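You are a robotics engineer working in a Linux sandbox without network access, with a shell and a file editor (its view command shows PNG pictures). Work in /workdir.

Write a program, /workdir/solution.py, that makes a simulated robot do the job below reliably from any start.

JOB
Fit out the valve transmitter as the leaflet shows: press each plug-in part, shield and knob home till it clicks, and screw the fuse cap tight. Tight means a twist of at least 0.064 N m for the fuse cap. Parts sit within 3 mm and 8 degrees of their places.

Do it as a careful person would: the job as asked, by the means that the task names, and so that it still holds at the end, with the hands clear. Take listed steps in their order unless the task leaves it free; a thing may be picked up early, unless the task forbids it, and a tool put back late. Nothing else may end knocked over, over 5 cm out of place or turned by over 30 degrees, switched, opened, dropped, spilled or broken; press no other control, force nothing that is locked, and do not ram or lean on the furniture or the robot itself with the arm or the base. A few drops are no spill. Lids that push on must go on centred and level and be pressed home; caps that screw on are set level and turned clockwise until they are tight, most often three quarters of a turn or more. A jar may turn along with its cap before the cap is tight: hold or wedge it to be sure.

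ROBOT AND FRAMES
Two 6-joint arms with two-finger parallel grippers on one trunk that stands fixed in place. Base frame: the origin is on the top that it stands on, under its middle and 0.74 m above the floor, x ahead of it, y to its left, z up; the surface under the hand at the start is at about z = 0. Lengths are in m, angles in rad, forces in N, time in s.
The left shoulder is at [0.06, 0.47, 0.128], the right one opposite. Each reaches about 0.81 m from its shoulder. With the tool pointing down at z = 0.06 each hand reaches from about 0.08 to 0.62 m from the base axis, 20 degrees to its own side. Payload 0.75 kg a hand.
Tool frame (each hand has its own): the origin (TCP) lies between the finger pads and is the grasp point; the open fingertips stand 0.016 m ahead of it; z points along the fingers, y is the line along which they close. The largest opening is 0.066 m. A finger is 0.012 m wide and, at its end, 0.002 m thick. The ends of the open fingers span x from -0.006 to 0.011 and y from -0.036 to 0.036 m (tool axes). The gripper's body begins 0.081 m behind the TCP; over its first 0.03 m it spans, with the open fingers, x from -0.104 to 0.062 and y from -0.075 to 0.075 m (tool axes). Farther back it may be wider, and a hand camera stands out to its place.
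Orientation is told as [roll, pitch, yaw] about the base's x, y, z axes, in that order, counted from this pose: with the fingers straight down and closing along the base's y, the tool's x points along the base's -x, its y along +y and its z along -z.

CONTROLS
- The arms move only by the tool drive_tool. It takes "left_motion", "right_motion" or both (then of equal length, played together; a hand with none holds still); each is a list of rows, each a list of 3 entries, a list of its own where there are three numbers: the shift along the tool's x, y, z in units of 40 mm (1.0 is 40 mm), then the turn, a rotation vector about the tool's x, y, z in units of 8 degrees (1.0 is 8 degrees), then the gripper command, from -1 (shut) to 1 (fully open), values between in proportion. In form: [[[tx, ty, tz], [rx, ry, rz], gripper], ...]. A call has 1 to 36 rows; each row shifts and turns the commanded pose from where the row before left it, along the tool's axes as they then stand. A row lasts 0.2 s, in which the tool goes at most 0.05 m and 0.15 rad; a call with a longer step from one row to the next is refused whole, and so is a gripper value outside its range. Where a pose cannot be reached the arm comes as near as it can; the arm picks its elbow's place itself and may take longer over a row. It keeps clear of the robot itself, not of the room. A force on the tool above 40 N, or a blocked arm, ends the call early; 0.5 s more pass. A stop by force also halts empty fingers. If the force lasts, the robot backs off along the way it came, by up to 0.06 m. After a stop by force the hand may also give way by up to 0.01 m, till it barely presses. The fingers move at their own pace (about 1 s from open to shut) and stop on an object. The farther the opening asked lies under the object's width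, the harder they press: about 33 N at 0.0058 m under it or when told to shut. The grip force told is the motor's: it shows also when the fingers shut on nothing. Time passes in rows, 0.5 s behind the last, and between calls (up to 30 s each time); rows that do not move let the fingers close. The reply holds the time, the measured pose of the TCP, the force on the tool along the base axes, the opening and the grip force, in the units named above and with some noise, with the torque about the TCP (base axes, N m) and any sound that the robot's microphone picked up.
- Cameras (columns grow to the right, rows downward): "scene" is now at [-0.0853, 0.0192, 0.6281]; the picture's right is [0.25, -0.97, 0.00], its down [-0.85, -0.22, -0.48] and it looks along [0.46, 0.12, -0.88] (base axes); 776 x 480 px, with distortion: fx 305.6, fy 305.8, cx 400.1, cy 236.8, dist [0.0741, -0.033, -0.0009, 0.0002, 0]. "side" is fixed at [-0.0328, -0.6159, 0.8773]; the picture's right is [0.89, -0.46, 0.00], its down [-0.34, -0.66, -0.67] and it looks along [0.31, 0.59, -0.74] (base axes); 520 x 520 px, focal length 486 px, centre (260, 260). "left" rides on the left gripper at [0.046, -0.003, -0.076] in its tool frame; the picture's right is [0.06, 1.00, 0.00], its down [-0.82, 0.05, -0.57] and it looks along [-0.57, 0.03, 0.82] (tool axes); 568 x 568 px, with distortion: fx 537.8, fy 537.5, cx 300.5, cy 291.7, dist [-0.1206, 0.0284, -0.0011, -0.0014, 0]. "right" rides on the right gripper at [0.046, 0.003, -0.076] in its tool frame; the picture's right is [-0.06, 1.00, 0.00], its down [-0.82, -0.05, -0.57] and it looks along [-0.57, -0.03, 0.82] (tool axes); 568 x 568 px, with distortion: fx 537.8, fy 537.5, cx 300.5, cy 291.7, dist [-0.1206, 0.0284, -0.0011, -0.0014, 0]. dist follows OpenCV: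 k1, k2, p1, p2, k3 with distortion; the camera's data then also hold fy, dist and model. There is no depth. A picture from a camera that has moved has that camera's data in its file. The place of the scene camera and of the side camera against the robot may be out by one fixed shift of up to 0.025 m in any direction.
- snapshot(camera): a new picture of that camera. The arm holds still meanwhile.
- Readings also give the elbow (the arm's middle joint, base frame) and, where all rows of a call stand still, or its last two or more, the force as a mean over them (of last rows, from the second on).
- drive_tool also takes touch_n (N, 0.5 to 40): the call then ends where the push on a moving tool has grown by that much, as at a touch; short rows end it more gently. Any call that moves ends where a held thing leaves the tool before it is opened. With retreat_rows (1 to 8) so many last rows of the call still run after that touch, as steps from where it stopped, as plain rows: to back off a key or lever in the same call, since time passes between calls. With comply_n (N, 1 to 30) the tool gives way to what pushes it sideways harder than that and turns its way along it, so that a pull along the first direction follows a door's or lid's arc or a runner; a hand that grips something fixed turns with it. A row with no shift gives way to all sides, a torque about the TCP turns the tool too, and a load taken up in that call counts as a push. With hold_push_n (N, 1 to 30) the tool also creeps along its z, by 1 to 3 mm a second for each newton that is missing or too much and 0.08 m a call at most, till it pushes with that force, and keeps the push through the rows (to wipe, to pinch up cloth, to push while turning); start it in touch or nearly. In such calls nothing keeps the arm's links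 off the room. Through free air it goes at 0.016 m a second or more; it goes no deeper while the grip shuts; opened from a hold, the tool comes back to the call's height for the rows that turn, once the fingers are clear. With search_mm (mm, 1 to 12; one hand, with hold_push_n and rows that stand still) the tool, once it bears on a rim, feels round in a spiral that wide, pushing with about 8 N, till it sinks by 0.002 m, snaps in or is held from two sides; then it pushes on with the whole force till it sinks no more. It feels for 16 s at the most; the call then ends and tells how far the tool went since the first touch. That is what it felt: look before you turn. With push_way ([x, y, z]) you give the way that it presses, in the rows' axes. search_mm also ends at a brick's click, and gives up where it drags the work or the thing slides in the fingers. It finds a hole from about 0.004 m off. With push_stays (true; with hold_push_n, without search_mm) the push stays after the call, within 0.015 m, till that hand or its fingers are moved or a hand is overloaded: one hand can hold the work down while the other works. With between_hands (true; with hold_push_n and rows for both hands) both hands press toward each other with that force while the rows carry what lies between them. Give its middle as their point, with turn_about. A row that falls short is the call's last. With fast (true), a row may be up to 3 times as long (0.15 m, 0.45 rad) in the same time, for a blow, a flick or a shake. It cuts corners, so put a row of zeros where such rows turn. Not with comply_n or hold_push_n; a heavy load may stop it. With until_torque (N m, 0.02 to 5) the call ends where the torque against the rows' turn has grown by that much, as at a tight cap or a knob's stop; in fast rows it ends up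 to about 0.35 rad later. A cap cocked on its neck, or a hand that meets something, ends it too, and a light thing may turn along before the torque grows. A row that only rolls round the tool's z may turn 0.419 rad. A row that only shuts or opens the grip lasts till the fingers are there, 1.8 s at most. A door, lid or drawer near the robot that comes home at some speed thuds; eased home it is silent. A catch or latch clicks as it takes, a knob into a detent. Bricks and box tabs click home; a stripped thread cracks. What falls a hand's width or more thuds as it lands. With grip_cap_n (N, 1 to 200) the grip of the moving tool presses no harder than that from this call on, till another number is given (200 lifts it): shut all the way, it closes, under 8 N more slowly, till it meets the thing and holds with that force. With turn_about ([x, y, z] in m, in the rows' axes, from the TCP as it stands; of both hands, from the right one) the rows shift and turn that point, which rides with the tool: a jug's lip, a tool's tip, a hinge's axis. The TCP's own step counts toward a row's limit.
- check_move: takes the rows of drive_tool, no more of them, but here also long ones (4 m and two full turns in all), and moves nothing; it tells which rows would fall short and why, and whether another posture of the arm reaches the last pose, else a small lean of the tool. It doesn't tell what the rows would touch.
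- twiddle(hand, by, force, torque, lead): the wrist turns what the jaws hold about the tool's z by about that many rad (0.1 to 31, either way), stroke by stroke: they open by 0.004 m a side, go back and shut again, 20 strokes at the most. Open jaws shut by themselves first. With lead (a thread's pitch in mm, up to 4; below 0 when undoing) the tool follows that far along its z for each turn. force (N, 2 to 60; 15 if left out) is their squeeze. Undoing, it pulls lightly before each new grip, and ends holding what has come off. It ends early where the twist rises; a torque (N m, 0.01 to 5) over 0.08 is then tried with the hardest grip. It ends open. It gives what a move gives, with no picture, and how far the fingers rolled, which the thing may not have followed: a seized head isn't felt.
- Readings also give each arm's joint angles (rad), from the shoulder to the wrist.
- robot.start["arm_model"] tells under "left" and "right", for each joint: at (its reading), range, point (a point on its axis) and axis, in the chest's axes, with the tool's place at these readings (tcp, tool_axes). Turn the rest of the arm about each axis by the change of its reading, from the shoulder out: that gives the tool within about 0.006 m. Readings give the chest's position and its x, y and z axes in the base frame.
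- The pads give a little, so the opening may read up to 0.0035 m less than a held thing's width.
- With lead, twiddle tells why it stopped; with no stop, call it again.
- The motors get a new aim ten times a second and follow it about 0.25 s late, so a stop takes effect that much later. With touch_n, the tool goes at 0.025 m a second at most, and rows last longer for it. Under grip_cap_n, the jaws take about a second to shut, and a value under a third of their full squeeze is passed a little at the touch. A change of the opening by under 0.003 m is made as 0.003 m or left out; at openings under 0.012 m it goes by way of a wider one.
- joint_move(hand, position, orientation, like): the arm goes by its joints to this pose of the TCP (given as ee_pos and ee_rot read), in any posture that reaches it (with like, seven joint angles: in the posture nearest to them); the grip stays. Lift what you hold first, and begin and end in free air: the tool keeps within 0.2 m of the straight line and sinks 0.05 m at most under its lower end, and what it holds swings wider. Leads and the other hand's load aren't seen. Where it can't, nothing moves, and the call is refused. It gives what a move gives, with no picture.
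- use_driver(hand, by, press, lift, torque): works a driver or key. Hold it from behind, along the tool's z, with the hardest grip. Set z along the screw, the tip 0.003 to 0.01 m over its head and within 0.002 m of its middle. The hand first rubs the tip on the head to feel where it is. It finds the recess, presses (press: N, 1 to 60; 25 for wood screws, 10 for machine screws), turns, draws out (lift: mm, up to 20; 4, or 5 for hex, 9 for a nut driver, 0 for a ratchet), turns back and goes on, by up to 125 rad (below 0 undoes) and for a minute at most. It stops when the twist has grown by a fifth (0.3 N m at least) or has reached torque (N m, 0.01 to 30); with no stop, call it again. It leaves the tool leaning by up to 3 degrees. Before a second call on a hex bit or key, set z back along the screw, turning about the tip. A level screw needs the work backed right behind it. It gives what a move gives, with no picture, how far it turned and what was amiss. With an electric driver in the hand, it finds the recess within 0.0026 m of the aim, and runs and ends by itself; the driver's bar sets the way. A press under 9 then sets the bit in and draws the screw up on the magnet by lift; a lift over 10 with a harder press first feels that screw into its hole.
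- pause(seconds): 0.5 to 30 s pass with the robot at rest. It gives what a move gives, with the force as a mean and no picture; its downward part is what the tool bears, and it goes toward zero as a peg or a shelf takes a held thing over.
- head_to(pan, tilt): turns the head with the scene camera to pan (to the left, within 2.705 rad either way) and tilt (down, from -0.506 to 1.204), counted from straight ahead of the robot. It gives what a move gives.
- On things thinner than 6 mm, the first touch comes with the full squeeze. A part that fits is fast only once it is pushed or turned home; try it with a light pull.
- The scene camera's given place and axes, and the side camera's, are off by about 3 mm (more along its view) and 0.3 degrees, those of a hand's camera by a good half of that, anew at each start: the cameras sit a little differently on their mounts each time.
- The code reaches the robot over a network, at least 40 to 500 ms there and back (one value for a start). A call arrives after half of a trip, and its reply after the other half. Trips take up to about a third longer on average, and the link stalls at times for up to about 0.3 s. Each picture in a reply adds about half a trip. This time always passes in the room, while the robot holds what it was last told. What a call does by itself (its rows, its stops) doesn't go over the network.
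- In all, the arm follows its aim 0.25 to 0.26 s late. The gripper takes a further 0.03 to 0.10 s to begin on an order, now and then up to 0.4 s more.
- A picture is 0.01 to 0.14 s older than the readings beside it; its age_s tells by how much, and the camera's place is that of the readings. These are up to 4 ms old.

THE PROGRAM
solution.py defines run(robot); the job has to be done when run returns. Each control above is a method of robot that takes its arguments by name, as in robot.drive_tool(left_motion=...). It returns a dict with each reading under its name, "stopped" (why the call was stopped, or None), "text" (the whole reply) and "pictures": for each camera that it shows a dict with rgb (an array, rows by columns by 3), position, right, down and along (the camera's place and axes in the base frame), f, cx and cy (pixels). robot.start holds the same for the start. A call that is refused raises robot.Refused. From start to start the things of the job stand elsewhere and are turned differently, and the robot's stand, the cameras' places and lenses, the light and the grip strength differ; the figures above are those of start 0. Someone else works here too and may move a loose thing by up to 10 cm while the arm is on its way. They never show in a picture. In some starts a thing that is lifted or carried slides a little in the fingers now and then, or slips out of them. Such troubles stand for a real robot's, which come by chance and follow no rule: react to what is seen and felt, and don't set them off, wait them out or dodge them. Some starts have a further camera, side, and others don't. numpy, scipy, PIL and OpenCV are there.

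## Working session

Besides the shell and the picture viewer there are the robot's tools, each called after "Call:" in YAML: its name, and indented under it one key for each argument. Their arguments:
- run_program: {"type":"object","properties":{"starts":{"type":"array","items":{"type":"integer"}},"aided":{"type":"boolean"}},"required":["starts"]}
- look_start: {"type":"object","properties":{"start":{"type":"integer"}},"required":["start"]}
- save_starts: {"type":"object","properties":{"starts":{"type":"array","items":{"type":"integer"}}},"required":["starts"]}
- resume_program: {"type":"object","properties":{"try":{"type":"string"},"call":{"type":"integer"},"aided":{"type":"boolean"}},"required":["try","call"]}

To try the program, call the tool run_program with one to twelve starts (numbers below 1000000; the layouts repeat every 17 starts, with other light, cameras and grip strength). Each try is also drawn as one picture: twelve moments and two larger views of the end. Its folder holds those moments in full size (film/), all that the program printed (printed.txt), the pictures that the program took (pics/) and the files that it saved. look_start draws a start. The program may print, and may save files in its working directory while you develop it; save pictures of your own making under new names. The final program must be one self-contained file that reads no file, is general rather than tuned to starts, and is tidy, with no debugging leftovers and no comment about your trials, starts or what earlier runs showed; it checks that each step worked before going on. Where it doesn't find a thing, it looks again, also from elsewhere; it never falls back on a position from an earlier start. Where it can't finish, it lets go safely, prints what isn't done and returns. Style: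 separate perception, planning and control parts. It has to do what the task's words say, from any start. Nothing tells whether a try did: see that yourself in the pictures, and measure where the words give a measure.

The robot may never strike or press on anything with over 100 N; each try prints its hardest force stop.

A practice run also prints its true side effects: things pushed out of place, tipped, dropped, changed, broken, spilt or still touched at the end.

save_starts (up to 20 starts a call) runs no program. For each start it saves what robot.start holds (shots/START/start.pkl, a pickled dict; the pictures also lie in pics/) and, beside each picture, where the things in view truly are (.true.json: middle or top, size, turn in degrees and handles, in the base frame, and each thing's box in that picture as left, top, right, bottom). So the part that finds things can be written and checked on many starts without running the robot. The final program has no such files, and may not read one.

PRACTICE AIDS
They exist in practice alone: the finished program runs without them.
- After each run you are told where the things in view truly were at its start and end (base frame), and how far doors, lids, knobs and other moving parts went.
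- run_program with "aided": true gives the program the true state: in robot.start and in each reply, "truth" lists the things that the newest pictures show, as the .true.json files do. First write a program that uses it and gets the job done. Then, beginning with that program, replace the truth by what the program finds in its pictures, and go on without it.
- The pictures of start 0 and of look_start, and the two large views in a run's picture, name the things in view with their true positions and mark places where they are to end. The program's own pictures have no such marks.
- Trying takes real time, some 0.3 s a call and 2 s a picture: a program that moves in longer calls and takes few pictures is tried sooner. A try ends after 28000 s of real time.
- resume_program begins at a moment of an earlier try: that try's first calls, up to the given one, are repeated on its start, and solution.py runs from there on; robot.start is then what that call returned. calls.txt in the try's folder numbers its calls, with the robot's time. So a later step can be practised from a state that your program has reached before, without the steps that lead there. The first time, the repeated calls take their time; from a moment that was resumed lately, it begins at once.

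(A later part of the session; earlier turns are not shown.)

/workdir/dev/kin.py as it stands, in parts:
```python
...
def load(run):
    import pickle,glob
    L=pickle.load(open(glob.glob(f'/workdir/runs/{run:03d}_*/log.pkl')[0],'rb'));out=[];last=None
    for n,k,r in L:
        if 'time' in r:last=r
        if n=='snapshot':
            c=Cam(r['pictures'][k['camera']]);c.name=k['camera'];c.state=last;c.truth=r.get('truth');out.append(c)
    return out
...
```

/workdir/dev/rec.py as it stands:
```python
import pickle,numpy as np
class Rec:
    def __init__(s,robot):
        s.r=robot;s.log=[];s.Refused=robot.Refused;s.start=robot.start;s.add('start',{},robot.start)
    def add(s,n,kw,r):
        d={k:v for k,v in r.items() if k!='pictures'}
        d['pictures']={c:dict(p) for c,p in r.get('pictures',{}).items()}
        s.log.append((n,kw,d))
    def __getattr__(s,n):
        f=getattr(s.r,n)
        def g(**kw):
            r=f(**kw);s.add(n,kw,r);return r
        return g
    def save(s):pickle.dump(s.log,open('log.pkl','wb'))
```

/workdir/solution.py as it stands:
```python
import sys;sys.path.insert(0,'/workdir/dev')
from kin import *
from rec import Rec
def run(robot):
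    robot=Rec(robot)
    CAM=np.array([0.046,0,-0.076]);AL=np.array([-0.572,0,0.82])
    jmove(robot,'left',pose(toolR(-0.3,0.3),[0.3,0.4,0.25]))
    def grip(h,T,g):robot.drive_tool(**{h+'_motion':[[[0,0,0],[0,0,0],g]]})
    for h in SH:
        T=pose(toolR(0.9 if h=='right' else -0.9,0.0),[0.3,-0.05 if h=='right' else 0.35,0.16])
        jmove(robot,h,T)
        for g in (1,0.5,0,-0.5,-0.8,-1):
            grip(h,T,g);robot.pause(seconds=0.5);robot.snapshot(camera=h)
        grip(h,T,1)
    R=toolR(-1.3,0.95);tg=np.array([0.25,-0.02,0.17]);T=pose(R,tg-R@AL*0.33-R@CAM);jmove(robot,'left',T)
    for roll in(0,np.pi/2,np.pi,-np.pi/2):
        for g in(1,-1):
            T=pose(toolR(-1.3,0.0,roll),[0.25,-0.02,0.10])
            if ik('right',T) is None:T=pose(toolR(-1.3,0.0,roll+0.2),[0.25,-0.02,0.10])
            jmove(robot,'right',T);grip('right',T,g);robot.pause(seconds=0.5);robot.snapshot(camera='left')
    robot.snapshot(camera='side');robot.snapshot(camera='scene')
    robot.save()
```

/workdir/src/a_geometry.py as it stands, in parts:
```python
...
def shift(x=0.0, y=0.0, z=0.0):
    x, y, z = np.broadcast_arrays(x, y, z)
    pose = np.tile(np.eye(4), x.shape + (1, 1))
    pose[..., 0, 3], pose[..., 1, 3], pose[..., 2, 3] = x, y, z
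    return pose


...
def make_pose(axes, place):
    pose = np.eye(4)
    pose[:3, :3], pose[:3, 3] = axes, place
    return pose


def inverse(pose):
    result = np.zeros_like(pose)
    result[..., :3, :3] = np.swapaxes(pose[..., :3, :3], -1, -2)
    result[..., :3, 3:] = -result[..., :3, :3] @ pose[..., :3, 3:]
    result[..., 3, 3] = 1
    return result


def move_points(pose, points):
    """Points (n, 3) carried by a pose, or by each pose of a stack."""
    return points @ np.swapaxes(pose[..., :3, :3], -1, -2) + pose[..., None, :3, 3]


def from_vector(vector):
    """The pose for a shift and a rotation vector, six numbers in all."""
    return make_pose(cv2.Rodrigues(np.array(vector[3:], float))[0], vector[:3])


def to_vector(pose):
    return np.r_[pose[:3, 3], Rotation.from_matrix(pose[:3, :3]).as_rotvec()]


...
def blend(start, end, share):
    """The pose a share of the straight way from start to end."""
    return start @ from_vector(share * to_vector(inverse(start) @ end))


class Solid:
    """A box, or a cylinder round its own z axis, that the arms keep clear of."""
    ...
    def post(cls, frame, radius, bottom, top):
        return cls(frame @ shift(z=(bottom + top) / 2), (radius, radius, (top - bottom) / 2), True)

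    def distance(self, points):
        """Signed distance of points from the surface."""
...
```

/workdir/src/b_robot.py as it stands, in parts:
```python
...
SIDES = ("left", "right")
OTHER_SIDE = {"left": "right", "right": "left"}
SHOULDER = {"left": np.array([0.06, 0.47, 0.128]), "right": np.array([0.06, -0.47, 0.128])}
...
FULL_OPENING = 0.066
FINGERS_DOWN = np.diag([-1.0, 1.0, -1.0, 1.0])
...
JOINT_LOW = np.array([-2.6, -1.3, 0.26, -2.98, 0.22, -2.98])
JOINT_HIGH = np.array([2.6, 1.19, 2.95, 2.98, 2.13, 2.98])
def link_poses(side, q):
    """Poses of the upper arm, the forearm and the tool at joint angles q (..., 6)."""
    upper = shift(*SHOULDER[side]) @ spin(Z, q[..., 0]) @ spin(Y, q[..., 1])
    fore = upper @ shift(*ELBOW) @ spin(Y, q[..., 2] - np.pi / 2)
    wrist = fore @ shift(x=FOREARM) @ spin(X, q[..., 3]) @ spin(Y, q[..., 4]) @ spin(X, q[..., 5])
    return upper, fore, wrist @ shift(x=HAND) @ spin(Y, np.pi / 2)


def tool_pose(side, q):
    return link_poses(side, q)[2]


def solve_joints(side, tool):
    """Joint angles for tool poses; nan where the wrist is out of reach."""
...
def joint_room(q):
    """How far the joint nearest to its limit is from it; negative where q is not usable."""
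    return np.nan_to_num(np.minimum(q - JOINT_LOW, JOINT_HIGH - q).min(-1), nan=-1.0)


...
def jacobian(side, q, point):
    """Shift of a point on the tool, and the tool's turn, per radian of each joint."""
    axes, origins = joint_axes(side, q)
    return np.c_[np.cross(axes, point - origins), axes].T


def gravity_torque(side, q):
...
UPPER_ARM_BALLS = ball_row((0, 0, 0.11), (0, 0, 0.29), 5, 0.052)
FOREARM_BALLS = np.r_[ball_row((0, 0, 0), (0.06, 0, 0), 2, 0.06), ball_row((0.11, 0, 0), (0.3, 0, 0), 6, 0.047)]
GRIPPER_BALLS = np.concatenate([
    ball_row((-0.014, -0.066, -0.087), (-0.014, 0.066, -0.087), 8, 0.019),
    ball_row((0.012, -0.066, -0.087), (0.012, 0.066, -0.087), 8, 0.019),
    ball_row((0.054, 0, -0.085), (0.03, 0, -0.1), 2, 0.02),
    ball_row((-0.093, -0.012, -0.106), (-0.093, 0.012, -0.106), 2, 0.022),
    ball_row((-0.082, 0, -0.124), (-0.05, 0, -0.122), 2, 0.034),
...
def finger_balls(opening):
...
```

View /workdir/tmp/a.png

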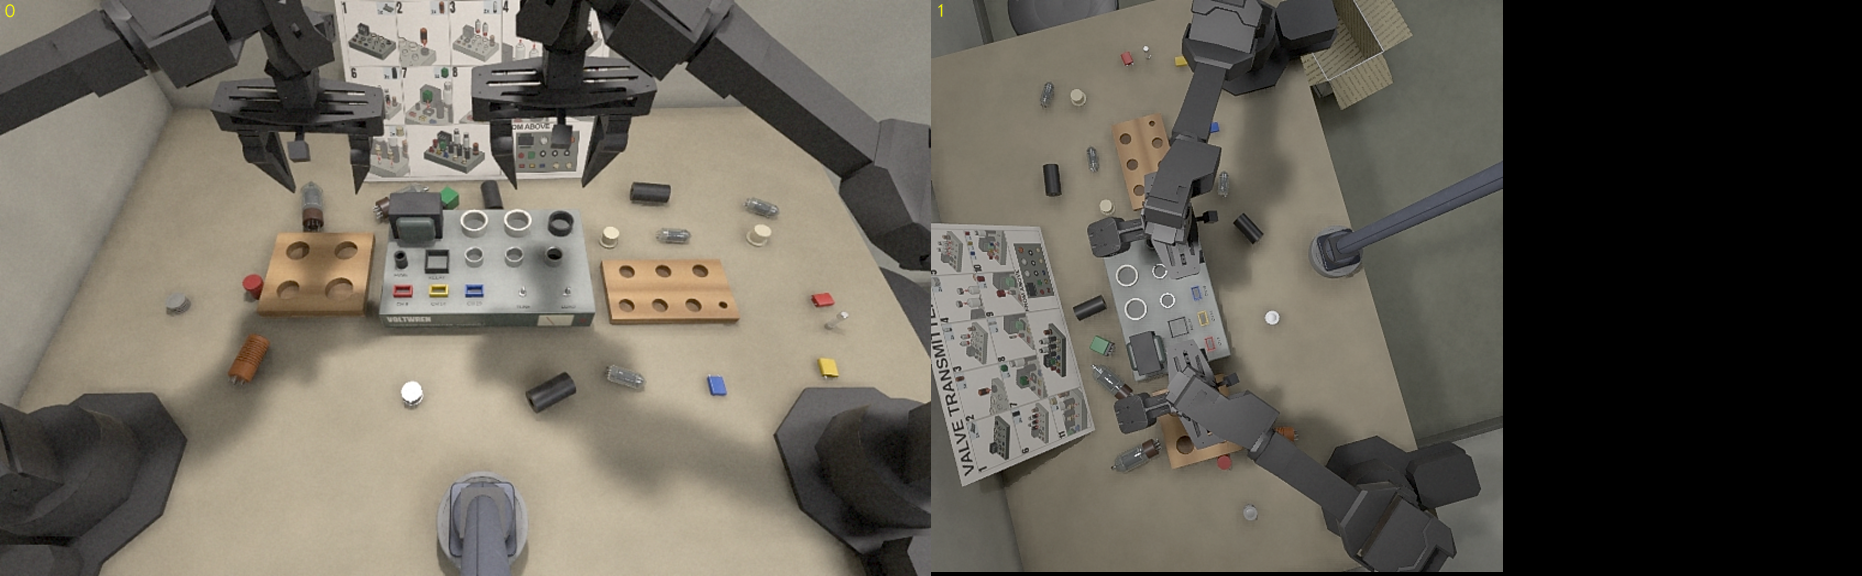

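```bash
cd /workdir/src
cat > e_paths.py <<'E'


# ======================================================================
# Planning: free space and paths
# ======================================================================

FAR = 0.04
TRAVEL_CLEARANCE = 0.012
JOINT_WEIGHT = np.array([1.6, 1.6, 1.3, 0.8, 0.8, 0.6])
NO_LOAD = np.zeros((0, 4))


def arm_balls(side, q, opening, load=NO_LOAD):
    """Centres (..., n, 3) and radii (n) of the balls on the upper arm, the forearm and the hand."""
    hand = np.concatenate([GRIPPER_BALLS, finger_balls(opening), load])
    groups = zip(link_poses(side, q), (UPPER_ARM_BALLS, FOREARM_BALLS, hand))
    return [(move_points(pose, balls[:, :3]), balls[:, 3]) for pose, balls in groups]


def gap_between(centres, radii, other_centres, other_radii):
    apart = np.linalg.norm(centres[..., :, None, :] - other_centres[..., None, :, :], axis=-1)
    return (apart - radii[:, None] - other_radii).min((-1, -2))


def gap_to_solids(centres, radii, solids):
    """The least gap, up to FAR, between each set of balls (m, n, 3) and the solids."""
    gap = np.full(len(centres), FAR)
    low = (centres - radii[:, None]).min(1) - FAR
    high = (centres + radii[:, None]).max(1) + FAR
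    for solid in solids:
        middle = solid.pose[:3, 3]
        near = ((low < middle + solid.extent) & (high > middle - solid.extent)).all(1) & (gap > -0.002)
        if near.any():
            gap[near] = np.minimum(gap[near], (solid.distance(centres[near]) - radii).min(1))
    return gap


class FreeSpace:
    """What one arm has to keep clear of at present."""

    def __init__(self, side, table_height, solids, other_q):
        self.side, self.table_height = side, table_height
        self.solids = solids + base_solids(OTHER_SIDE[side]) + POLE_SOLIDS
        groups = arm_balls(OTHER_SIDE[side], other_q, FULL_OPENING)
        centres, radii = (np.concatenate(column) for column in zip(*groups))
        self.other_arm = centres[radii > 0.012], radii[radii > 0.012] + 0.03

    def clearance(self, q, opening, load=NO_LOAD):
        """The least gap, up to FAR, at each of the postures q (m, 6); negative where one is not usable."""
        gap = np.full(len(q), -1.0)
        usable = np.flatnonzero(joint_room(q) > 0)
        for start in range(0, len(usable), 400):
            chunk = usable[start:start + 400]
            gap[chunk] = self._gaps(q[chunk], opening, load)
        return gap

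    def _gaps(self, q, opening, load):
        upper, fore, hand = arm_balls(self.side, q, opening, load)
        bulky = hand[1] > 0.012
        body = hand[0][:, bulky], hand[1][bulky]
        sticking_out = hand[0][:, :len(GRIPPER_BALLS) - 3], hand[1][:len(GRIPPER_BALLS) - 3]
        gaps = [gap_to_solids(*upper, self.solids), gap_to_solids(*fore, self.solids),
                gap_to_solids(*hand, self.solids + base_solids(self.side)),
                (hand[0][..., Z] - hand[1]).min(1) - self.table_height,
                (fore[0][..., Z] - fore[1]).min(1) - self.table_height,
                gap_between(*body, *upper), gap_between(*sticking_out, *fore) + 0.025,
                gap_between(*body, *self.other_arm), gap_between(*fore, *self.other_arm)]
        return np.min(gaps, axis=0)


def joint_distance(a, b):
    return np.linalg.norm((a - b) * JOINT_WEIGHT, axis=-1)


def joint_line(start, end, step=0.03):
    return np.linspace(start, end, int(joint_distance(start, end) / step) + 2)


def straight_line(side, start, end, step=0.004):
    """Postures that take the tool straight from one pose to another."""
    change = to_vector(inverse(start) @ end)
    count = int(max(np.linalg.norm(change[:3]), 0.1 * np.linalg.norm(change[3:])) / step) + 2
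    return solve_joints(side, np.array([blend(start, end, share) for share in np.linspace(0, 1, count)]))


class PathFinder:
    """Finds a way between two postures, as a list of corners in joint space."""

    def __init__(self, space, start, goal, opening, load):
        self.space, self.opening, self.load = space, opening, load
        self.ends = np.array([start, goal])
        self.end_gaps = space.clearance(self.ends, opening, load)
        self.random = np.random.default_rng(0)

    def is_free(self, a, b):
        line = joint_line(a, b)
        from_ends = joint_distance(line[:, None], self.ends)
        needed = np.minimum(TRAVEL_CLEARANCE, (self.end_gaps - 0.001 + 0.03 * from_ends).min(1))
        return (self.space.clearance(line, self.opening, self.load) >= needed).all()

    def raised(self, q):
        """Postures with the tool straight above where it is at q."""
        above = solve_joints(self.space.side, shift(z=np.array([0.03, 0.07, 0.12])) @ tool_pose(self.space.side, q))
        return [q] + [p for p in above if joint_room(p) > 0 and self.is_free(q, p)]

    def find(self):
        start, goal = self.ends
        if self.is_free(start, goal):
            return [start, goal]
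        trees = [[[end, p] for p in self.raised(end)] for end in (start, goal)]
        for a, b in sorted(itertools.product(*trees), key=lambda pair: sum(joint_distance(*w) for w in pair)):
            if self.is_free(a[-1], b[-1]):
                return self.shortened(a + b[::-1])
        for round_number in range(600):
            low = np.maximum(self.ends.min(0) - 0.3 - round_number / 200, JOINT_LOW)
            high = np.minimum(self.ends.max(0) + 0.3 + round_number / 200, JOINT_HIGH)
            sample = self.random.uniform(low, high)
            if self.space.clearance(sample[None], self.opening, self.load)[0] < TRAVEL_CLEARANCE:
                continue
            ways = [self.extend(tree, sample) for tree in trees]
            if all(ways):
                return self.shortened(ways[0] + ways[1][::-1])
        return None

    def extend(self, tree, sample):
        for way in sorted(tree, key=lambda w: joint_distance(w[-1], sample))[:3]:
            if self.is_free(way[-1], sample):
                tree.append(way + [sample])
                return tree[-1]
        return None

    def shortened(self, corners):
        for _ in range(2):
            dense = [q for a, b in zip(corners, corners[1:]) for q in joint_line(a, b, 0.4)[:-1]] + [corners[-1]]
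            corners, i = [dense[0]], 0
            while i < len(dense) - 1:
                i = next((j for j in range(len(dense) - 1, i + 1, -1) if self.is_free(dense[i], dense[j])), i + 1)
                corners.append(dense[i])
            corners.reverse()
        return corners
E
cat >> b_robot.py <<'E'


def base_solids(side):
    foot = shift(*SHOULDER[side][:2])
    return [Solid.post(foot, 0.105, 0, 0.022), Solid.post(foot, 0.075, 0, 0.17)]


POLE_SOLIDS = [Solid.post(shift(), 0.05, 0, 0.05), Solid.post(shift(), 0.035, 0, 0.8)]
E
cat > g_arm.py <<'E'


# ======================================================================
# Control: one arm
# ======================================================================

ROW_SHIFT, ROW_TURN = 0.04, 8 * DEG
MAX_ROWS = 36
STIFFNESS = np.array([43.0, 265.0, 227.0, 10.4, 37.0, 10.4])
STICKING = np.array([2.7, 19.0, 6.0, 2.3, 3.6, 4.3]) * 1e-3
SAG_PER_NM = np.array([0, 3.3, 4.6, 0, 0, 0]) * 1e-3
SAG_BASE = np.array([0, 1.0, -13.0, 0, 0, 0]) * 1e-3


class Arm:
    """Moves one arm by its joints, making up for their sag and friction."""

    def __init__(self, robot, side):
        self.robot, self.side = robot, side
        self.offsets = np.zeros(6)
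        self.trim = np.zeros(6)
        self.sticking = STICKING.copy()
        self.note(robot.start)
        self.aim = tool_pose(side, self.read_q - self.sag(self.read_q))
        self.grip = 1.0

    def note(self, reply):
        """Takes in the readings of a reply."""
        self.reply = reply
        turn = Rotation.from_euler("xyz", reply[self.side + "_ee_rot"]).as_matrix()
        self.read_pose = make_pose(turn, reply[self.side + "_ee_pos"]) @ FINGERS_DOWN
        self.read_q = solve_joints(self.side, self.read_pose)
        self.opening = reply[self.side + "_opening"]

    @property
    def q(self):
        return self.read_q + self.offsets

    @property
    def tool(self):
        return tool_pose(self.side, self.q)

    def sag(self, q):
        return SAG_BASE + SAG_PER_NM * gravity_torque(self.side, q)

    def rest_aim(self, q):
        """The joint aims under which the arm stays at q without creeping."""
        return q - self.offsets - self.sag(q) + self.trim

    def send(self, aims, **options):
        """Plays joint aims, a row each. Returns why the robot stopped early, or None."""
        poses = tool_pose(self.side, np.array(aims))
        for first in range(0, len(poses), MAX_ROWS):
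            rows = []
            for pose in poses[first:first + MAX_ROWS]:
                step = to_vector(inverse(self.aim) @ pose)
                rows.append([(step[:3] / ROW_SHIFT).tolist(), (step[3:] / ROW_TURN).tolist(), self.grip])
                self.aim = pose
            self.note(self.robot.drive_tool(**{self.side + "_motion": rows}, **options))
            if self.reply["stopped"]:
                self.aim = self.read_pose
                return self.reply["stopped"]
        return None

    def paced(self, path, pace):
        """The postures of a path at which the rows end, easing in and out."""
        poses = tool_pose(self.side, path)
        steps = inverse(poses[:-1]) @ poses[1:]
        turns = Rotation.from_matrix(steps[:, :3, :3]).magnitude()
        effort = np.max([np.linalg.norm(steps[:, :3, 3], axis=1) / ROW_SHIFT, turns / ROW_TURN * 1.1,
                         np.abs(np.diff(path, axis=0)).max(1) / 0.17], axis=0)
        done = np.r_[0, np.cumsum(effort + 1e-9)] / pace
        rows = int(np.ceil(done[-1])) + 2
        ease = np.minimum(np.minimum(np.arange(rows) + 1, rows - np.arange(rows)) / 2, 1)
        marks = np.cumsum(ease) / ease.sum() * done[-1]
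        return np.array([np.interp(marks, done, column) for column in path.T]).T

    def follow(self, path, pace=0.85, **options):
        """Goes along closely spaced postures and comes to rest at the last."""
        postures = self.paced(np.array(path), pace)
        moves = np.diff(np.r_[[self.q], postures], axis=0)
        heading, aims = np.zeros(6), []
        for q, move in zip(postures, moves):
            heading = np.where(np.abs(move) > 1e-4, np.sign(move), heading)
            aims.append(self.rest_aim(q) + heading * self.sticking)
        return self.send(aims + [aims[-1], self.rest_aim(postures[-1])], **options)
E
cat > ../dev/build.py <<'E'
import glob,sys
def source(skip=()):
    return ''.join(open(f).read() for f in sorted(glob.glob('/workdir/src/[a-z]_*.py')) if f.split('/')[-1][0] not in skip)
if __name__=='__main__':
    s=source()
    open('/workdir/dev/lib.py','w').write(s)
    if len(sys.argv)>1:
        open('/workdir/solution.py','w').write(s if sys.argv[1]=='final' else s+'\n\n'+open(sys.argv[1]).read())
E
cat > ../dev/x1.py <<'E'
import sys;sys.path.insert(0,'/workdir/dev')
from rec import Rec
def run(robot):
    robot=Rec(robot);np.set_printoptions(precision=1,suppress=True,linewidth=200)
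    arms={s:Arm(robot,s) for s in SIDES};out=open('out.txt','w');D=[]
    solids=[Solid.box(shift(),(0.49,0.9),(-0.3,0.33),(0,0.31)),Solid.box(shift(),(0.18,0.47),(-0.4,0.4),(0,0.115)),Solid.box(shift(),(-1,1),(0.59,0.7),(0,1)),Solid.box(shift(),(0.69,1),(-1,1),(0,1))]
    rng=np.random.default_rng(1)
    def go(s,goal):
        a=arms[s];sp=FreeSpace(s,0.06,solids,arms[OTHER_SIDE[s]].q)
        c=PathFinder(sp,a.q,goal,0.066,NO_LOAD).find()
        if c is None:print('no path',file=out);return False
        path=np.concatenate([joint_line(p,q) for p,q in zip(c,c[1:])]);t0=a.reply['time']
        st=a.follow(path);e=a.q-goal;t1=a.reply['time'];tx=a.reply['text']
        a.note(robot.pause(seconds=1.5));D.append((s,path,e,a.q-goal,a.reply))
        print(s,len(c),round(t1-t0,1),st,'err',e*1e3,'later',(a.q-goal)*1e3,'dir',np.sign(path[-1]-path[-3]),tx[:tx.find('time')][:200],file=out);return True
    go('left',np.array([-0.2,-0.1,1.5,0,1.6,0]))
    for s in('right','left'):
        n=0
        while n<14:
            q=rng.uniform(JOINT_LOW,JOINT_HIGH);T=tool_pose(s,q)
            if T[2,2]>-0.4 or T[2,3]>0.3 or T[0,3]<0.1 or abs(T[1,3])>0.55:continue
            if FreeSpace(s,0.06,solids,arms[OTHER_SIDE[s]].q).clearance(q[None],0.066)[0]<0.02:continue
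            go(s,q);n+=1
        go(s,np.array([0.0,-0.1,1.5,0,1.6,0]))
    print(arms['left'].reply['text'],file=out)
    import pickle;pickle.dump(D,open('D.pkl','wb'));robot.save()
E
cd ../dev; python build.py x1.py
```

```text
(no output)
```

Call:
run_program:
  starts: [1]

```text
start 1: the program crashed; ended at 77 s after 21 calls; force stops 0; side effects: none; picture: runs/009_start1/film.png
truly, at the start (base frame, m): anode cooler middle [0.155, 0.091, 0.009], turned -124.0 degrees; anode cooler middle [0.297, 0.44, 0.009], turned -73.0 degrees; cartridge fuse middle [0.255, -0.497, 0.019], turned -92.0 degrees; output valve middle [0.492, 0.13, 0.018], turned 34.0 degrees; output valve middle [0.482, 0.279, 0.018], turned 102.0 degrees; tank coil middle [0.202, 0.315, 0.015], turned 167.0 degrees; antenna relay middle [0.49, 0.058, 0.014], turned -40.0 degrees; small valve middle [0.474, -0.471, 0.01], turned 149.0 degrees; valve shield middle [0.496, -0.022, 0.016], turned -171.0 degrees; small valve middle [0.418, -0.315, 0.01], turned 175.0 degrees; valve shield middle [0.152, -0.092, 0.016], turned 117.0 degrees; small valve middle [0.176, -0.195, 0.01], turned 161.0 degrees; valve shield middle [0.507, -0.292, 0.016], turned 82.0 degrees; red crystal middle [0.297, -0.502, 0.005], turned 8.0 degrees; yellow crystal middle [0.189, -0.468, 0.005], turned 82.0 degrees; blue crystal middle [0.167, -0.315, 0.005], turned -92.0 degrees
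truly, at the end (base frame, m): anode cooler middle [0.155, 0.091, 0.009], turned -124.0 degrees; anode cooler middle [0.297, 0.44, 0.009], turned -73.0 degrees; cartridge fuse middle [0.255, -0.497, 0.019], turned -92.0 degrees; output valve middle [0.492, 0.13, 0.018], turned 34.0 degrees; output valve middle [0.482, 0.279, 0.018], turned 102.0 degrees; tank coil middle [0.202, 0.315, 0.015], turned 167.0 degrees; antenna relay middle [0.49, 0.058, 0.014], turned -40.0 degrees; small valve middle [0.474, -0.471, 0.01], turned 149.0 degrees; valve shield middle [0.496, -0.022, 0.016], turned -171.0 degrees; small valve middle [0.418, -0.315, 0.01], turned 175.0 degrees; valve shield middle [0.152, -0.092, 0.016], turned 117.0 degrees; small valve middle [0.176, -0.195, 0.01], turned 161.0 degrees; valve shield middle [0.507, -0.292, 0.016], turned 82.0 degrees; red crystal middle [0.297, -0.502, 0.005], turned 8.0 degrees; yellow crystal middle [0.189, -0.468, 0.005], turned 82.0 degrees; blue crystal middle [0.167, -0.315, 0.005], turned -92.0 degrees
Traceback (most recent call last):
  File "solution.py", line 483, in run
    go(s,q);n+=1
    ~~^^^^^
  File "solution.py", line 473, in go
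    st=a.follow(path);e=a.q-goal;t1=a.reply['time'];tx=a.reply['text']
  File "solution.py", line 458, in follow
    return self.send(aims + [aims[-1], self.rest_aim(postures[-1])], **options)
           ~~~~~~~~~^^^^^^^^^^^^^^^^^^^^^^^^^^^^^^^^^^^^^^^^^^^^^^^^^^^^^^^^^^^
  File "solution.py", line 431, in send
    self.note(self.robot.drive_tool(**{self.side + "_motion": rows}, **options))
              ~~~~~~~~~~~~~~~~~~~~~^^^^^^^^^^^^^^^^^^^^^^^^^^^^^^^^^^^^^^^^^^^^
  File "/workdir/dev/rec.py", line 12, in g
    r=f(**kw);s.add(n,kw,r);return r
Refused: row 1 steps farther than a row can; nothing moved
```

```bash
cd /workdir; cat runs/009_start1/out.txt
```

```text
left 2 3.2 None err [ 4.4  4.7 -3.9 -0.8  0.8  5.3] later [ 3.5  4.7 -4.8  1.4  3.6  4.5] dir [ 1. -1.  1. -1. -1.  1.] 
right 2 12.1 None err [-0.6  3.2  4.1 -2.2 -0.8 -0.8] later [-0.4  3.   4.7 -2.2 -1.1 -0.5] dir [-1. -1.  1. -1. -1. -1.] 
right 2 4.5 None err [ 10.9   4.   -5.4 -14.2  -0.8  13.6] later [ 11.6   4.3  -5.5 -14.5  -1.3  14.1] dir [-1. -1.  1.  1. -1.  1.] 
right 2 2.7 None err [-18.7   2.6  -2.7  23.4  17.2 -33.1] later [-25.8   3.7  -1.2  31.5  14.5 -43.9] dir [ 1. -1.  1.  1. -1. -1.] 
right 2 9.7 None err [ 5.5 12.6 -1.9 -5.3  3.9  6. ] later [ 7.  11.8 -1.3 -7.3  3.4  7. ] dir [-1.  1. -1. -1.  1.  1.] 
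right 3 9.1 None err [ 1.6  9.6 -3.2 -0.1  1.6  0. ] later [ 2.1  9.1 -2.9 -1.8  1.  -0.5] dir [ 1.  1. -1.  1.  1. -1.] 
right 2 6.2 None err [ 25.2 -13.1  -5.4 -12.  -22.   14.8] later [ 24.6 -12.4  -4.6 -11.  -21.2  14.5] dir [-1. -1.  1.  1. -1. -1.] 
right 2 6.7 None err [  6.3   4.8  -0.8 -21.1  -9.6  19.5] later [  7.2   4.5  -0.6 -21.7 -10.2  20.6] dir [ 1.  1. -1. -1. -1.  1.] 
right 3 7.8 None err [-132.6 -119.9   98.5   68.9  -61.2   70.4] later [-131.9 -115.8   91.    67.8  -58.1   62.1] dir [ 1.  1. -1. -1.  1. -1.] 
```

```bash
cd /workdir; cut -c1-260 runs/009_start1/calls.txt | head -30; cat > /tmp/x.py <<'E'
import pickle,glob
L=pickle.load(open(glob.glob('/workdir/runs/008_*/log.pkl')[0],'rb'))
print([r['text'] for n,k,r in L if n=='drive_tool'][0])
E
python /tmp/x.py
```

```text
1 3.2 s drive_tool
2 5.5 s pause
3 12.1 s drive_tool
4 14.4 s pause
5 18.9 s drive_tool
6 21.2 s pause
7 23.9 s drive_tool
8 26.1 s pause
9 34.2 s drive_tool
10 35.8 s drive_tool
11 38.0 s pause
12 46.2 s drive_tool
13 47.1 s drive_tool
14 49.3 s pause
15 55.5 s drive_tool
16 57.8 s pause
17 64.5 s drive_tool
18 66.7 s pause
19 74.5 s drive_tool
20 76.7 s pause
time: 3.9
left_ee_pos: [0.2999, 0.3505, 0.1594]
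left_ee_rot: [-0.003, 0.007, -0.892]
left_force: [-0.8, 1.4, 1.8]
left_mean force: [-0.38, 0.81, 1.36]
left_torque: [-0.05, 0.02, 0.06]
left_opening: 0.066
left_grasp_force: 0.0
left_joint angles: [0.463, -0.265, 0.0, 2.086, 0.0, 1.328, -0.431]
left_elbow: [0.0409, 0.479, 0.433]
right_ee_pos: [0.2824, -0.0669, 0.2837]
right_ee_rot: [-0.012, 0.007, 0.0]
right_force: [-2.3, -4.0, -3.4]
right_mean force: [-2.84, -4.64, -3.86]
right_torque: [0.09, -0.07, -0.01]
right_opening: 0.066
right_grasp_force: 0.0
right_joint angles: [1.066, 0.452, 0.0, 0.737, 0.0, 1.967, 1.065]
right_elbow: [0.149, -0.308, 0.3718]
left joints allow a turn about the tool's z of: [2.618, -3.491]
chest position: [0.0, 0.0001, 0.128]
chest axes: [[1.0, 0.0, 0.0], [0.0, 1.0, 0.0], [0.0, 0.0, 1.0]]
head pan, tilt: [-0.007, 0.997]
```

```bash
cd /workdir/dev; python - <<'E'
s=open('x1.py').read()
s=s.replace("def run(robot):\n    robot=Rec(robot);","def run(robot):\n    robot=Rec(robot)\n    try:main(robot)\n    finally:robot.save()\ndef main(robot):\n    ")
s=s.replace("st=a.follow(path);","a.aim0=a.aim;st=a.follow(path);")
s=s.replace("    go('left',np.array([-0.2","    def sync(s):\n        a=arms[s];q=a.rest_aim(a.q);T=tool_pose(s,q);a.note(robot.joint_move(hand=s,position=T[:3,3].tolist(),orientation=Rotation.from_matrix((T@FINGERS_DOWN)[:3,:3]).as_euler('xyz').tolist(),like=np.insert(q*JOINT_SIGN[s],2,0).tolist()));a.aim=T\n    go('left',np.array([-0.2")
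s=s.replace("go(s,q);n+=1","sync(s);go(s,q);n+=1")
s=s.replace(",tx[:tx.find('time')][:200]",",'goal',goal,tx[:tx.find('time')][:200]")
open('x1.py','w').write(s)
E
python build.py x1.py
```

```text
(no output)
```

Call:
run_program:
  starts: [1]

```text
start 1: the program ran to its end; ended at 289 s after 94 calls; force stops 0; side effects: none; picture: runs/010_start1/film.png
truly, at the start (base frame, m): anode cooler middle [0.155, 0.091, 0.009], turned -124.0 degrees; anode cooler middle [0.297, 0.44, 0.009], turned -73.0 degrees; cartridge fuse middle [0.255, -0.497, 0.019], turned -92.0 degrees; output valve middle [0.492, 0.13, 0.018], turned 34.0 degrees; output valve middle [0.482, 0.279, 0.018], turned 102.0 degrees; tank coil middle [0.202, 0.315, 0.015], turned 167.0 degrees; antenna relay middle [0.49, 0.058, 0.014], turned -40.0 degrees; small valve middle [0.474, -0.471, 0.01], turned 149.0 degrees; valve shield middle [0.496, -0.022, 0.016], turned -171.0 degrees; small valve middle [0.418, -0.315, 0.01], turned 175.0 degrees; valve shield middle [0.152, -0.092, 0.016], turned 117.0 degrees; small valve middle [0.176, -0.195, 0.01], turned 161.0 degrees; valve shield middle [0.507, -0.292, 0.016], turned 82.0 degrees; red crystal middle [0.297, -0.502, 0.005], turned 8.0 degrees; yellow crystal middle [0.189, -0.468, 0.005], turned 82.0 degrees; blue crystal middle [0.167, -0.315, 0.005], turned -92.0 degrees
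truly, at the end (base frame, m): anode cooler middle [0.155, 0.091, 0.009], turned -124.0 degrees; anode cooler middle [0.297, 0.44, 0.009], turned -73.0 degrees; cartridge fuse middle [0.255, -0.497, 0.019], turned -92.0 degrees; output valve middle [0.492, 0.13, 0.018], turned 34.0 degrees; output valve middle [0.482, 0.279, 0.018], turned 102.0 degrees; tank coil middle [0.202, 0.315, 0.015], turned 167.0 degrees; antenna relay middle [0.49, 0.058, 0.014], turned -40.0 degrees; small valve middle [0.474, -0.471, 0.01], turned 149.0 degrees; valve shield middle [0.496, -0.022, 0.016], turned -171.0 degrees; small valve middle [0.418, -0.315, 0.01], turned 175.0 degrees; valve shield middle [0.152, -0.092, 0.016], turned 117.0 degrees; small valve middle [0.176, -0.195, 0.01], turned 161.0 degrees; valve shield middle [0.507, -0.292, 0.016], turned 82.0 degrees; red crystal middle [0.297, -0.502, 0.005], turned 8.0 degrees; yellow crystal middle [0.189, -0.468, 0.005], turned 82.0 degrees; blue crystal middle [0.167, -0.315, 0.005], turned -92.0 degrees
```

```bash
cd /workdir; cat runs/010_start1/out.txt | cut -c1-220 | head -32
```

```text
left 2 3.2 None err [ 3.3  0.4  0.4  1.4 -1.2  4.3] later [ 3.   0.6 -0.5  1.4 -0.5  4. ] dir [ 1. -1.  1. -1. -1.  1.] goal [-0.2 -0.1  1.5  0.   1.6  0. ] 
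right 2 6.6 None err [ 0.1 -8.  11.3  1.  -5.8 -1. ] later [-0.1 -8.2 10.7  1.  -4.9 -1.3] dir [-1. -1.  1. -1. -1. -1.] goal [ 1.1  0.1  1.5 -0.2  1.5 -1.6] 
right 2 4.6 None err [-1.9 -5.3 -1.8 -2.8  3.6 -1. ] later [ 4.9 -5.2 -2.4 -8.1  0.1  6.1] dir [-1. -1.  1.  1. -1.  1.] goal [ 0.9 -0.9  2.3  0.5  1.3 -0.5] 
right 2 2.8 None err [-8.7 -8.3  1.6  4.3  5.7 -7.5] later [-12.9  -7.6   1.2  10.3   9.2 -13.5] dir [ 1. -1.  1.  1. -1. -1.] goal [ 1.  -1.2  2.7  0.7  0.6 -0.9] 
right 2 9.4 None err [-0.9 10.6 -2.3  5.   0.5 -1.3] later [-0.6 10.  -1.5  4.9  0.4 -1. ] dir [-1.  1. -1. -1.  1.  1.] goal [ 0.3 -0.4  2.1 -0.4  1.2  2.7] 
right 3 9.2 None err [ 0.2  0.3  3.  -0.4 -5.2 -3.8] later [ 0.2  0.2  2.7 -0.5 -4.9 -3.9] dir [ 1.  1. -1.  1.  1. -1.] goal [ 0.6  0.2  1.4 -0.2  2.1 -0.4] 
right 2 6.3 None err [ 13.  -10.9  -3.5 -10.2 -12.   12.8] later [13.5 -8.  -3.8 -9.1 -9.3 10.1] dir [-1. -1.  1.  1. -1. -1.] goal [-1.  -0.9  2.6  1.1  1.3 -2.6] 
right 2 6.8 None err [-2.7  4.6  1.8  1.9  6.9 -3.8] later [-1.9  5.6  1.3 11.6  5.1 -9.4] dir [ 1.  1. -1. -1. -1.  1.] goal [-0.4 -0.3  2.5  1.   0.4  0.2] 
right 3 7.9 None err [-132.3 -127.6  103.6   69.5  -65.1   65.3] later [-132.  -125.6   99.3   69.4  -63.    64.3] dir [ 1.  1. -1. -1.  1. -1.] goal [ 1.5  0.8  0.5 -0.6  1.6 -0.3] 
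right 2 0.9 None err [ -219.6  1485.8 -1696.6   -24.6  -373.8  1821.6] later [ -219.3  1483.2 -1693.7   -24.1  -375.   1820.4] dir [ 1. -1.  1.  1.  1. -1.] goal [ 1.6 -0.8  2.3 -0.5  1.9 -2.1] 
right 3 6.8 None err [ 0.   1.1 -5.2 -0.7  5.3 -3.4] later [-0.3  0.9 -5.2 -0.6  5.6 -3.7] dir [-1. -1.  1.  1. -1. -1.] goal [-0.2  0.2  1.3  0.1  1.4 -1.2] 
right 2 6.2 None err [ -8.8  -4.2  -0.2   5.7   1.9 -10.1] later [-7.8 -4.3  0.   4.3  2.1 -9.2] dir [ 1. -1.  1.  1. -1.  1.] goal [ 0.8 -0.9  2.3  0.1  1.3  2. ] 
right 2 4.4 None err [ 0.6 -5.3 10.9 -9.4 -1.9 -4.5] later [ 0.3 -5.4 10.2 -8.4 -1.9 -4.7] dir [-1.  1. -1.  1.  1. -1.] goal [-0.3  0.4  1.4  1.   1.5  0.9] 
right 2 4.3 None err [ 2.6 -1.1 -1.3 -4.9 -6.3 -1.7] later [-3.  -0.7 -1.  -5.4 -1.9 -4. ] dir [-1. -1.  1. -1.  1. -1.] goal [-1.  -1.1  2.3  0.8  1.9  0.7] 
right 2 5.2 None err [-4.4  8.6 -1.9 -4.9  7.5 -0. ] later [-4.4  8.6 -1.9 -4.9  7.5 -0. ] dir [-1.  1.  1. -1. -1. -1.] goal [-1.  -0.8  2.4  0.7  1.5 -1.4] 
right 2 3.6 None err [ 0.4  6.9 -5.4  0.2  5.1 -1.5] later [ 0.8  7.  -5.8  0.2  5.4 -1.2] dir [ 1.  1. -1. -1.  1.  1.] goal [ 0.  -0.1  1.5  0.   1.6  0. ] 
left 2 3.1 None err [ 3.3 -5.9 -2.5 -2.4 -0.1  2.2] later [ 1.9 -5.3 -2.6 -1.9  0.3  2.8] dir [-1. -1.  1.  1.  1.  1.] goal [-0.5 -0.2  1.9  0.1  1.7  0.4] 
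left 2 3.5 None err [ 1.  -1.5 -3.   3.1  4.2  0.2] later [ 1.1 -2.2 -3.5  2.8  3.6  0.8] dir [ 1.  1. -1. -1.  1. -1.] goal [ 0.1  0.3  1.6 -0.3  2.   0.1] 
left 4 5.2 None err [-3.9  2.5  0.8  7.2 -0.9 -4.6] later [-4.5  2.3  0.7  7.7 -0.8 -5.4] dir [-1.  1.  1.  1. -1. -1.] goal [-0.9  0.2  1.4 -0.3  0.8 -1.2] 
left 2 8.0 None err [ 0.8  2.1 14.2  3.3 -3.4  3.7] later [ 0.8 -1.4 20.7  3.7 -7.8  3.1] dir [-1.  1. -1. -1.  1.  1.] goal [-1.1  0.7  0.5 -0.4  1.4  2. ] 
left 3 6.1 None err [-6.2  1.7 -3.9  3.  -1.1 -6.8] later [-5.5  1.3 -2.   2.4 -2.7 -5.9] dir [ 1. -1.  1.  1. -1. -1.] goal [ 0.1 -0.7  2.2  0.   0.8  1.2] 
left 2 6.6 None err [ 0.   2.9  1.7 -5.9  0.5  1.4] later [-0.2  2.7  1.2 -3.8  1.4  0.4] dir [-1.  1. -1.  1. -1.  1.] goal [-0.2 -0.2  2.1  1.   0.5  2.6] 
left 3 13.7 None err [-1.   5.9  2.5 -3.3 -2.3 -1.3] later [ 0.1  5.3  1.8 -5.  -2.9  0.1] dir [-1.  1.  1.  1. -1. -1.] goal [-1.1 -0.1  1.9  0.3  0.9 -2.7] 
left 3 7.1 None err [ 0.3  4.9  1.6 -3.6 -4.   5.9] later [-0.1  4.2  1.3 -3.3 -4.   4.6] dir [-1.  1.  1.  1.  1.  1.] goal [-1.3  0.1  2.   0.6  2.  -0.4] 
left 2 5.8 None err [-0.7 -7.9 10.4  2.6 -2.2  2.1] later [-0.7 -8.6  9.4  3.4 -2.3  1.7] dir [ 1.  1. -1. -1. -1. -1.] goal [-0.8  0.4  1.1 -0.4  1.9 -2.1] 
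left 4 5.3 None err [ 1.5 -4.1  6.2  5.1 -0.6  0.9] later [ 1.3 -5.3  6.2  6.2 -1.7 -0.1] dir [ 1.  1.  1.  1. -1.  1.] goal [ 0.1  0.2  1.8 -1.   1.7 -2.3] 
left 4 13.9 None err [  0.5   4.7 -13.1   2.8   7.9   0.4] later [ 0.9  4.8 -6.3  2.5 -0.9  1.5] dir [-1.  1. -1.  1. -1.  1.] goal [-1.2  0.6  1.  -0.1  1.5  1.7] 
left 2 4.9 None err [ 1.7 -1.7  1.3  0.2 -5.4  2. ] later [ 1.7 -2.1  1.6  0.2 -5.3  2. ] dir [ 1. -1.  1.  1. -1.  1.] goal [-0.1 -0.5  2.1  0.1  1.2  2. ] 
left 2 5.9 None err [-2.  -1.   0.4 -1.9  6.5 -0.2] later [-3.1 -1.5  0.7 -0.1  6.3 -2.1] dir [-1.  1. -1.  1.  1. -1.] goal [-0.9  0.1  1.6  0.6  1.3 -1. ] 
left 2 7.1 None err [ 0.2  2.8  0.4  4.8  6.2 -0.6] later [-0.8  1.9  1.9  3.8 -0.3 -1.8] dir [ 1.  1.  1. -1. -1.  1.] goal [-0.7  0.1  1.6 -0.3  1.1  2.2] 
left 3 7.1 None err [-5.3 -7.2  5.   0.3  1.8 -2.3] later [-5.  -6.9  3.1  0.3  2.4 -2. ] dir [ 1. -1.  1.  1.  1. -1.] goal [ 0.  -0.1  1.5  0.   1.6  0. ] 
time: 288.8
```

```bash
cd /workdir/dev; cat > /tmp/x.py <<'E'
import sys;sys.path.insert(0,'/workdir/dev')
from lib import *
import pickle,glob
np.set_printoptions(precision=1,suppress=True,linewidth=200)
L=pickle.load(open(glob.glob('/workdir/runs/010_*/log.pkl')[0],'rb'))
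def rp(r,s):return make_pose(Rotation.from_euler('xyz',r[s+'_ee_rot']).as_matrix(),r[s+'_ee_pos'])@FINGERS_DOWN
aim={};rows=[]
for i,(n,k,r) in enumerate(L):
    tx=[l for l in r['text'].split('\n') if not l.startswith(('time','left_','right_','chest','head','left joints','right joints'))]
    if tx:print(i,n,tx,{a:b for a,b in r.items() if a not in L[0][2] and 'mean' not in a and 'allow' not in a})
    if n=='joint_move':
        s=k['hand'];aim[s]=make_pose(Rotation.from_euler('xyz',k['orientation']).as_matrix(),k['position'])@FINGERS_DOWN
    if n=='drive_tool':
        key=list(k)[0];s=key.split('_')[0]
        if s in aim:
            for t,w,g in k[key]:aim[s]=aim[s]@from_vector(np.r_[np.array(t)*.04,np.array(w)*8*DEG])
    if n in('pause','joint_move') and i>3 and s in aim:
        T=rp(r,s);q=solve_joints(s,T);u=solve_joints(s,aim[s]);F=np.r_[r.get(s+'_mean force',r[s+'_force']),r[s+'_torque']]
        tau=jacobian(s,q,T[:3,3]).T@F;sag=SAG_BASE+SAG_PER_NM*gravity_torque(s,q)
        if i<34:print(i,n[:5],'u-q+sag',(u-q+sag)*1e3,'tau/K',-tau/STIFFNESS*1e3,'g',gravity_torque(s,q)[1:5],'dpos',(aim[s]@inverse(tool_pose(s,q-sag))@T-T)[:3,3]*1e3)
        rows.append((n,u-q,tau,gravity_torque(s,q)))
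E
python /tmp/x.py
```

```text
5 pause u-q+sag [  0.1   8.1 -10.7  -1.    4.9   1.3] tau/K [ -2.6  -1.5  -2.7 -10.2  -2.4   1.1] g [5.3 3.9 0.1 0. ] dpos [1.1 1.6 0.2]
6 joint u-q+sag [-0.4 -0.4  0.8  1.1 -2.6 -1.3] tau/K [-1.9 -2.  -3.9 -9.3 -4.5 -2.9] g [5.3 3.9 0.1 0. ] dpos [ 0.1  0.3 -0.1]
8 pause u-q+sag [-4.9  5.2  2.4  8.1 -0.1 -6.1] tau/K [ 4.5  0.2 -0.8 25.6 -8.7 -3.3] g [-0.2  4.2 -0.3  0.4] dpos [ 0.2  0.9 -1.2]
9 joint u-q+sag [ 2.2 -0.9  0.4 -2.1 -1.8  1.5] tau/K [-1.3  0.  -0.8  0.  -3.1  0.9] g [-0.2  4.2 -0.3  0.4] dpos [0. 0. 0.]
11 pause u-q+sag [ 12.9   7.5  -1.3 -10.3  -9.2  13.5] tau/K [ -6.7  -0.1  -3.8   6.  -11.8   1.3] g [-0.8  4.5 -0.3  0.5] dpos [-0.3  1.3 -0.6]
12 joint u-q+sag [ 2.  -0.1  0.2 -4.4 -2.9  4.4] tau/K [-3.9 -0.2 -0.6 -0.8 -4.   1.6] g [-0.8  4.5 -0.3  0.5] dpos [0.3 0.  0. ]
15 pause u-q+sag [ 0.6 -9.8  1.4 -4.9 -0.4  1. ] tau/K [-8.6 -0.2  5.2  5.6 18.5 -1.2] g [2.7 3.9 0.3 0.1] dpos [-0.7 -0.9  2.7]
16 joint u-q+sag [-1.9 -0.3  0.   2.8 -0.4 -4.6] tau/K [ 2.5  0.1  4.1 21.8 16.1 -1.6] g [2.7 3.9 0.3 0.1] dpos [-0.1 -0.1 -0.1]
19 pause u-q+sag [-0.2 -0.2 -2.7  0.5  4.9  3.9] tau/K [ 0.5 -0.3  1.2  4.   5.7  0.4] g [ 6.1  3.5  0.1 -0.4] dpos [-0.3 -0.1  1.1]
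20 joint u-q+sag [ 0.2  0.2 -0.3  0.1  0.1  0.2] tau/K [-1.  -0.5  1.9 -1.9  7.6  4.4] g [ 6.1  3.5  0.1 -0.4] dpos [-0.   0.1  0. ]
22 pause u-q+sag [-13.5   7.9   3.9   9.1   9.3 -10.1] tau/K [ -7.1   1.1  -0.3  14.1 -15.1   3.6] g [-0.2  3.9 -0.6 -0.1] dpos [-0.1 -1.  -0.8]
23 joint u-q+sag [ 2.3  0.8  0.4  5.2 -1.8 -1.1] tau/K [ 0.3 -0.3 -0.8  3.3  3.3  1.2] g [-0.2  3.9 -0.6 -0.1] dpos [0.7 0.3 0.6]
25 pause u-q+sag [  1.9  -5.5  -1.4 -11.6  -5.1   9.4] tau/K [ 1.6 -0.3 -1.2  6.1 -4.1  1. ] g [ 2.7  3.7 -0.2  0.2] dpos [ 0.1 -0.8  1.9]
26 joint u-q+sag [-0.8  0.6  0.6 -4.3  1.2  7.9] tau/K [  2.4   1.3   5.2 -12.9   8.4   3.2] g [ 2.7  3.7 -0.2  0.2] dpos [-0.5 -0.1 -0.7]
27 drive_tool ["right hand out of reach, approached as far as the arm can: row 32 (row 32: the arm would meet the robot's body; short by 0.025 m and 0.07 rad)"] {'right hand out of reach, approached as far as the arm can': "row 32 (row 32: the arm would meet the robot's body; short by 0.025 m and 0.07 rad)"}
28 pause u-q+sag [132.  124.2 -99.1 -69.4  63.  -64.3] tau/K [ 34.9  -4.8 -11.1  -6.2 -70.    0.7] g [8.8 3.9 0.3 0.3] dpos [-59.5  29.2 -35.5]
29 joint u-q+sag [-0.3 -2.1 -0.8  0.4 -0.7  2.6] tau/K [-35.8   4.1   9.3  -3.2  57.7   0.6] g [8.8 3.9 0.3 0.3] dpos [ 0.1 -0.1  1.5]
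30 drive_tool ["right hand out of reach, approached as far as the arm can: row 1 (row 1: the arm would meet the robot's body; short by 0.009 m and 0.035 rad)"] {'right hand out of reach, approached as far as the arm can': "row 1 (row 1: the arm would meet the robot's body; short by 0.009 m and 0.035 rad)"}
31 pause u-q+sag [  219.3 -1454.   1695.1    24.1   375.  -1820.4] tau/K [-29.2   2.   10.9   5.8  82.   -4.5] g [8.8 3.9 0.3 0.2] dpos [-129.  -482.3  -14.1]
32 joint u-q+sag [ 0.2  0.1 -1.6 -1.6 -0.6  0.5] tau/K [-10.6   1.5   6.6  12.7  47.1   0.8] g [8.8 3.9 0.3 0.2] dpos [0.2 0.2 0.7]
```

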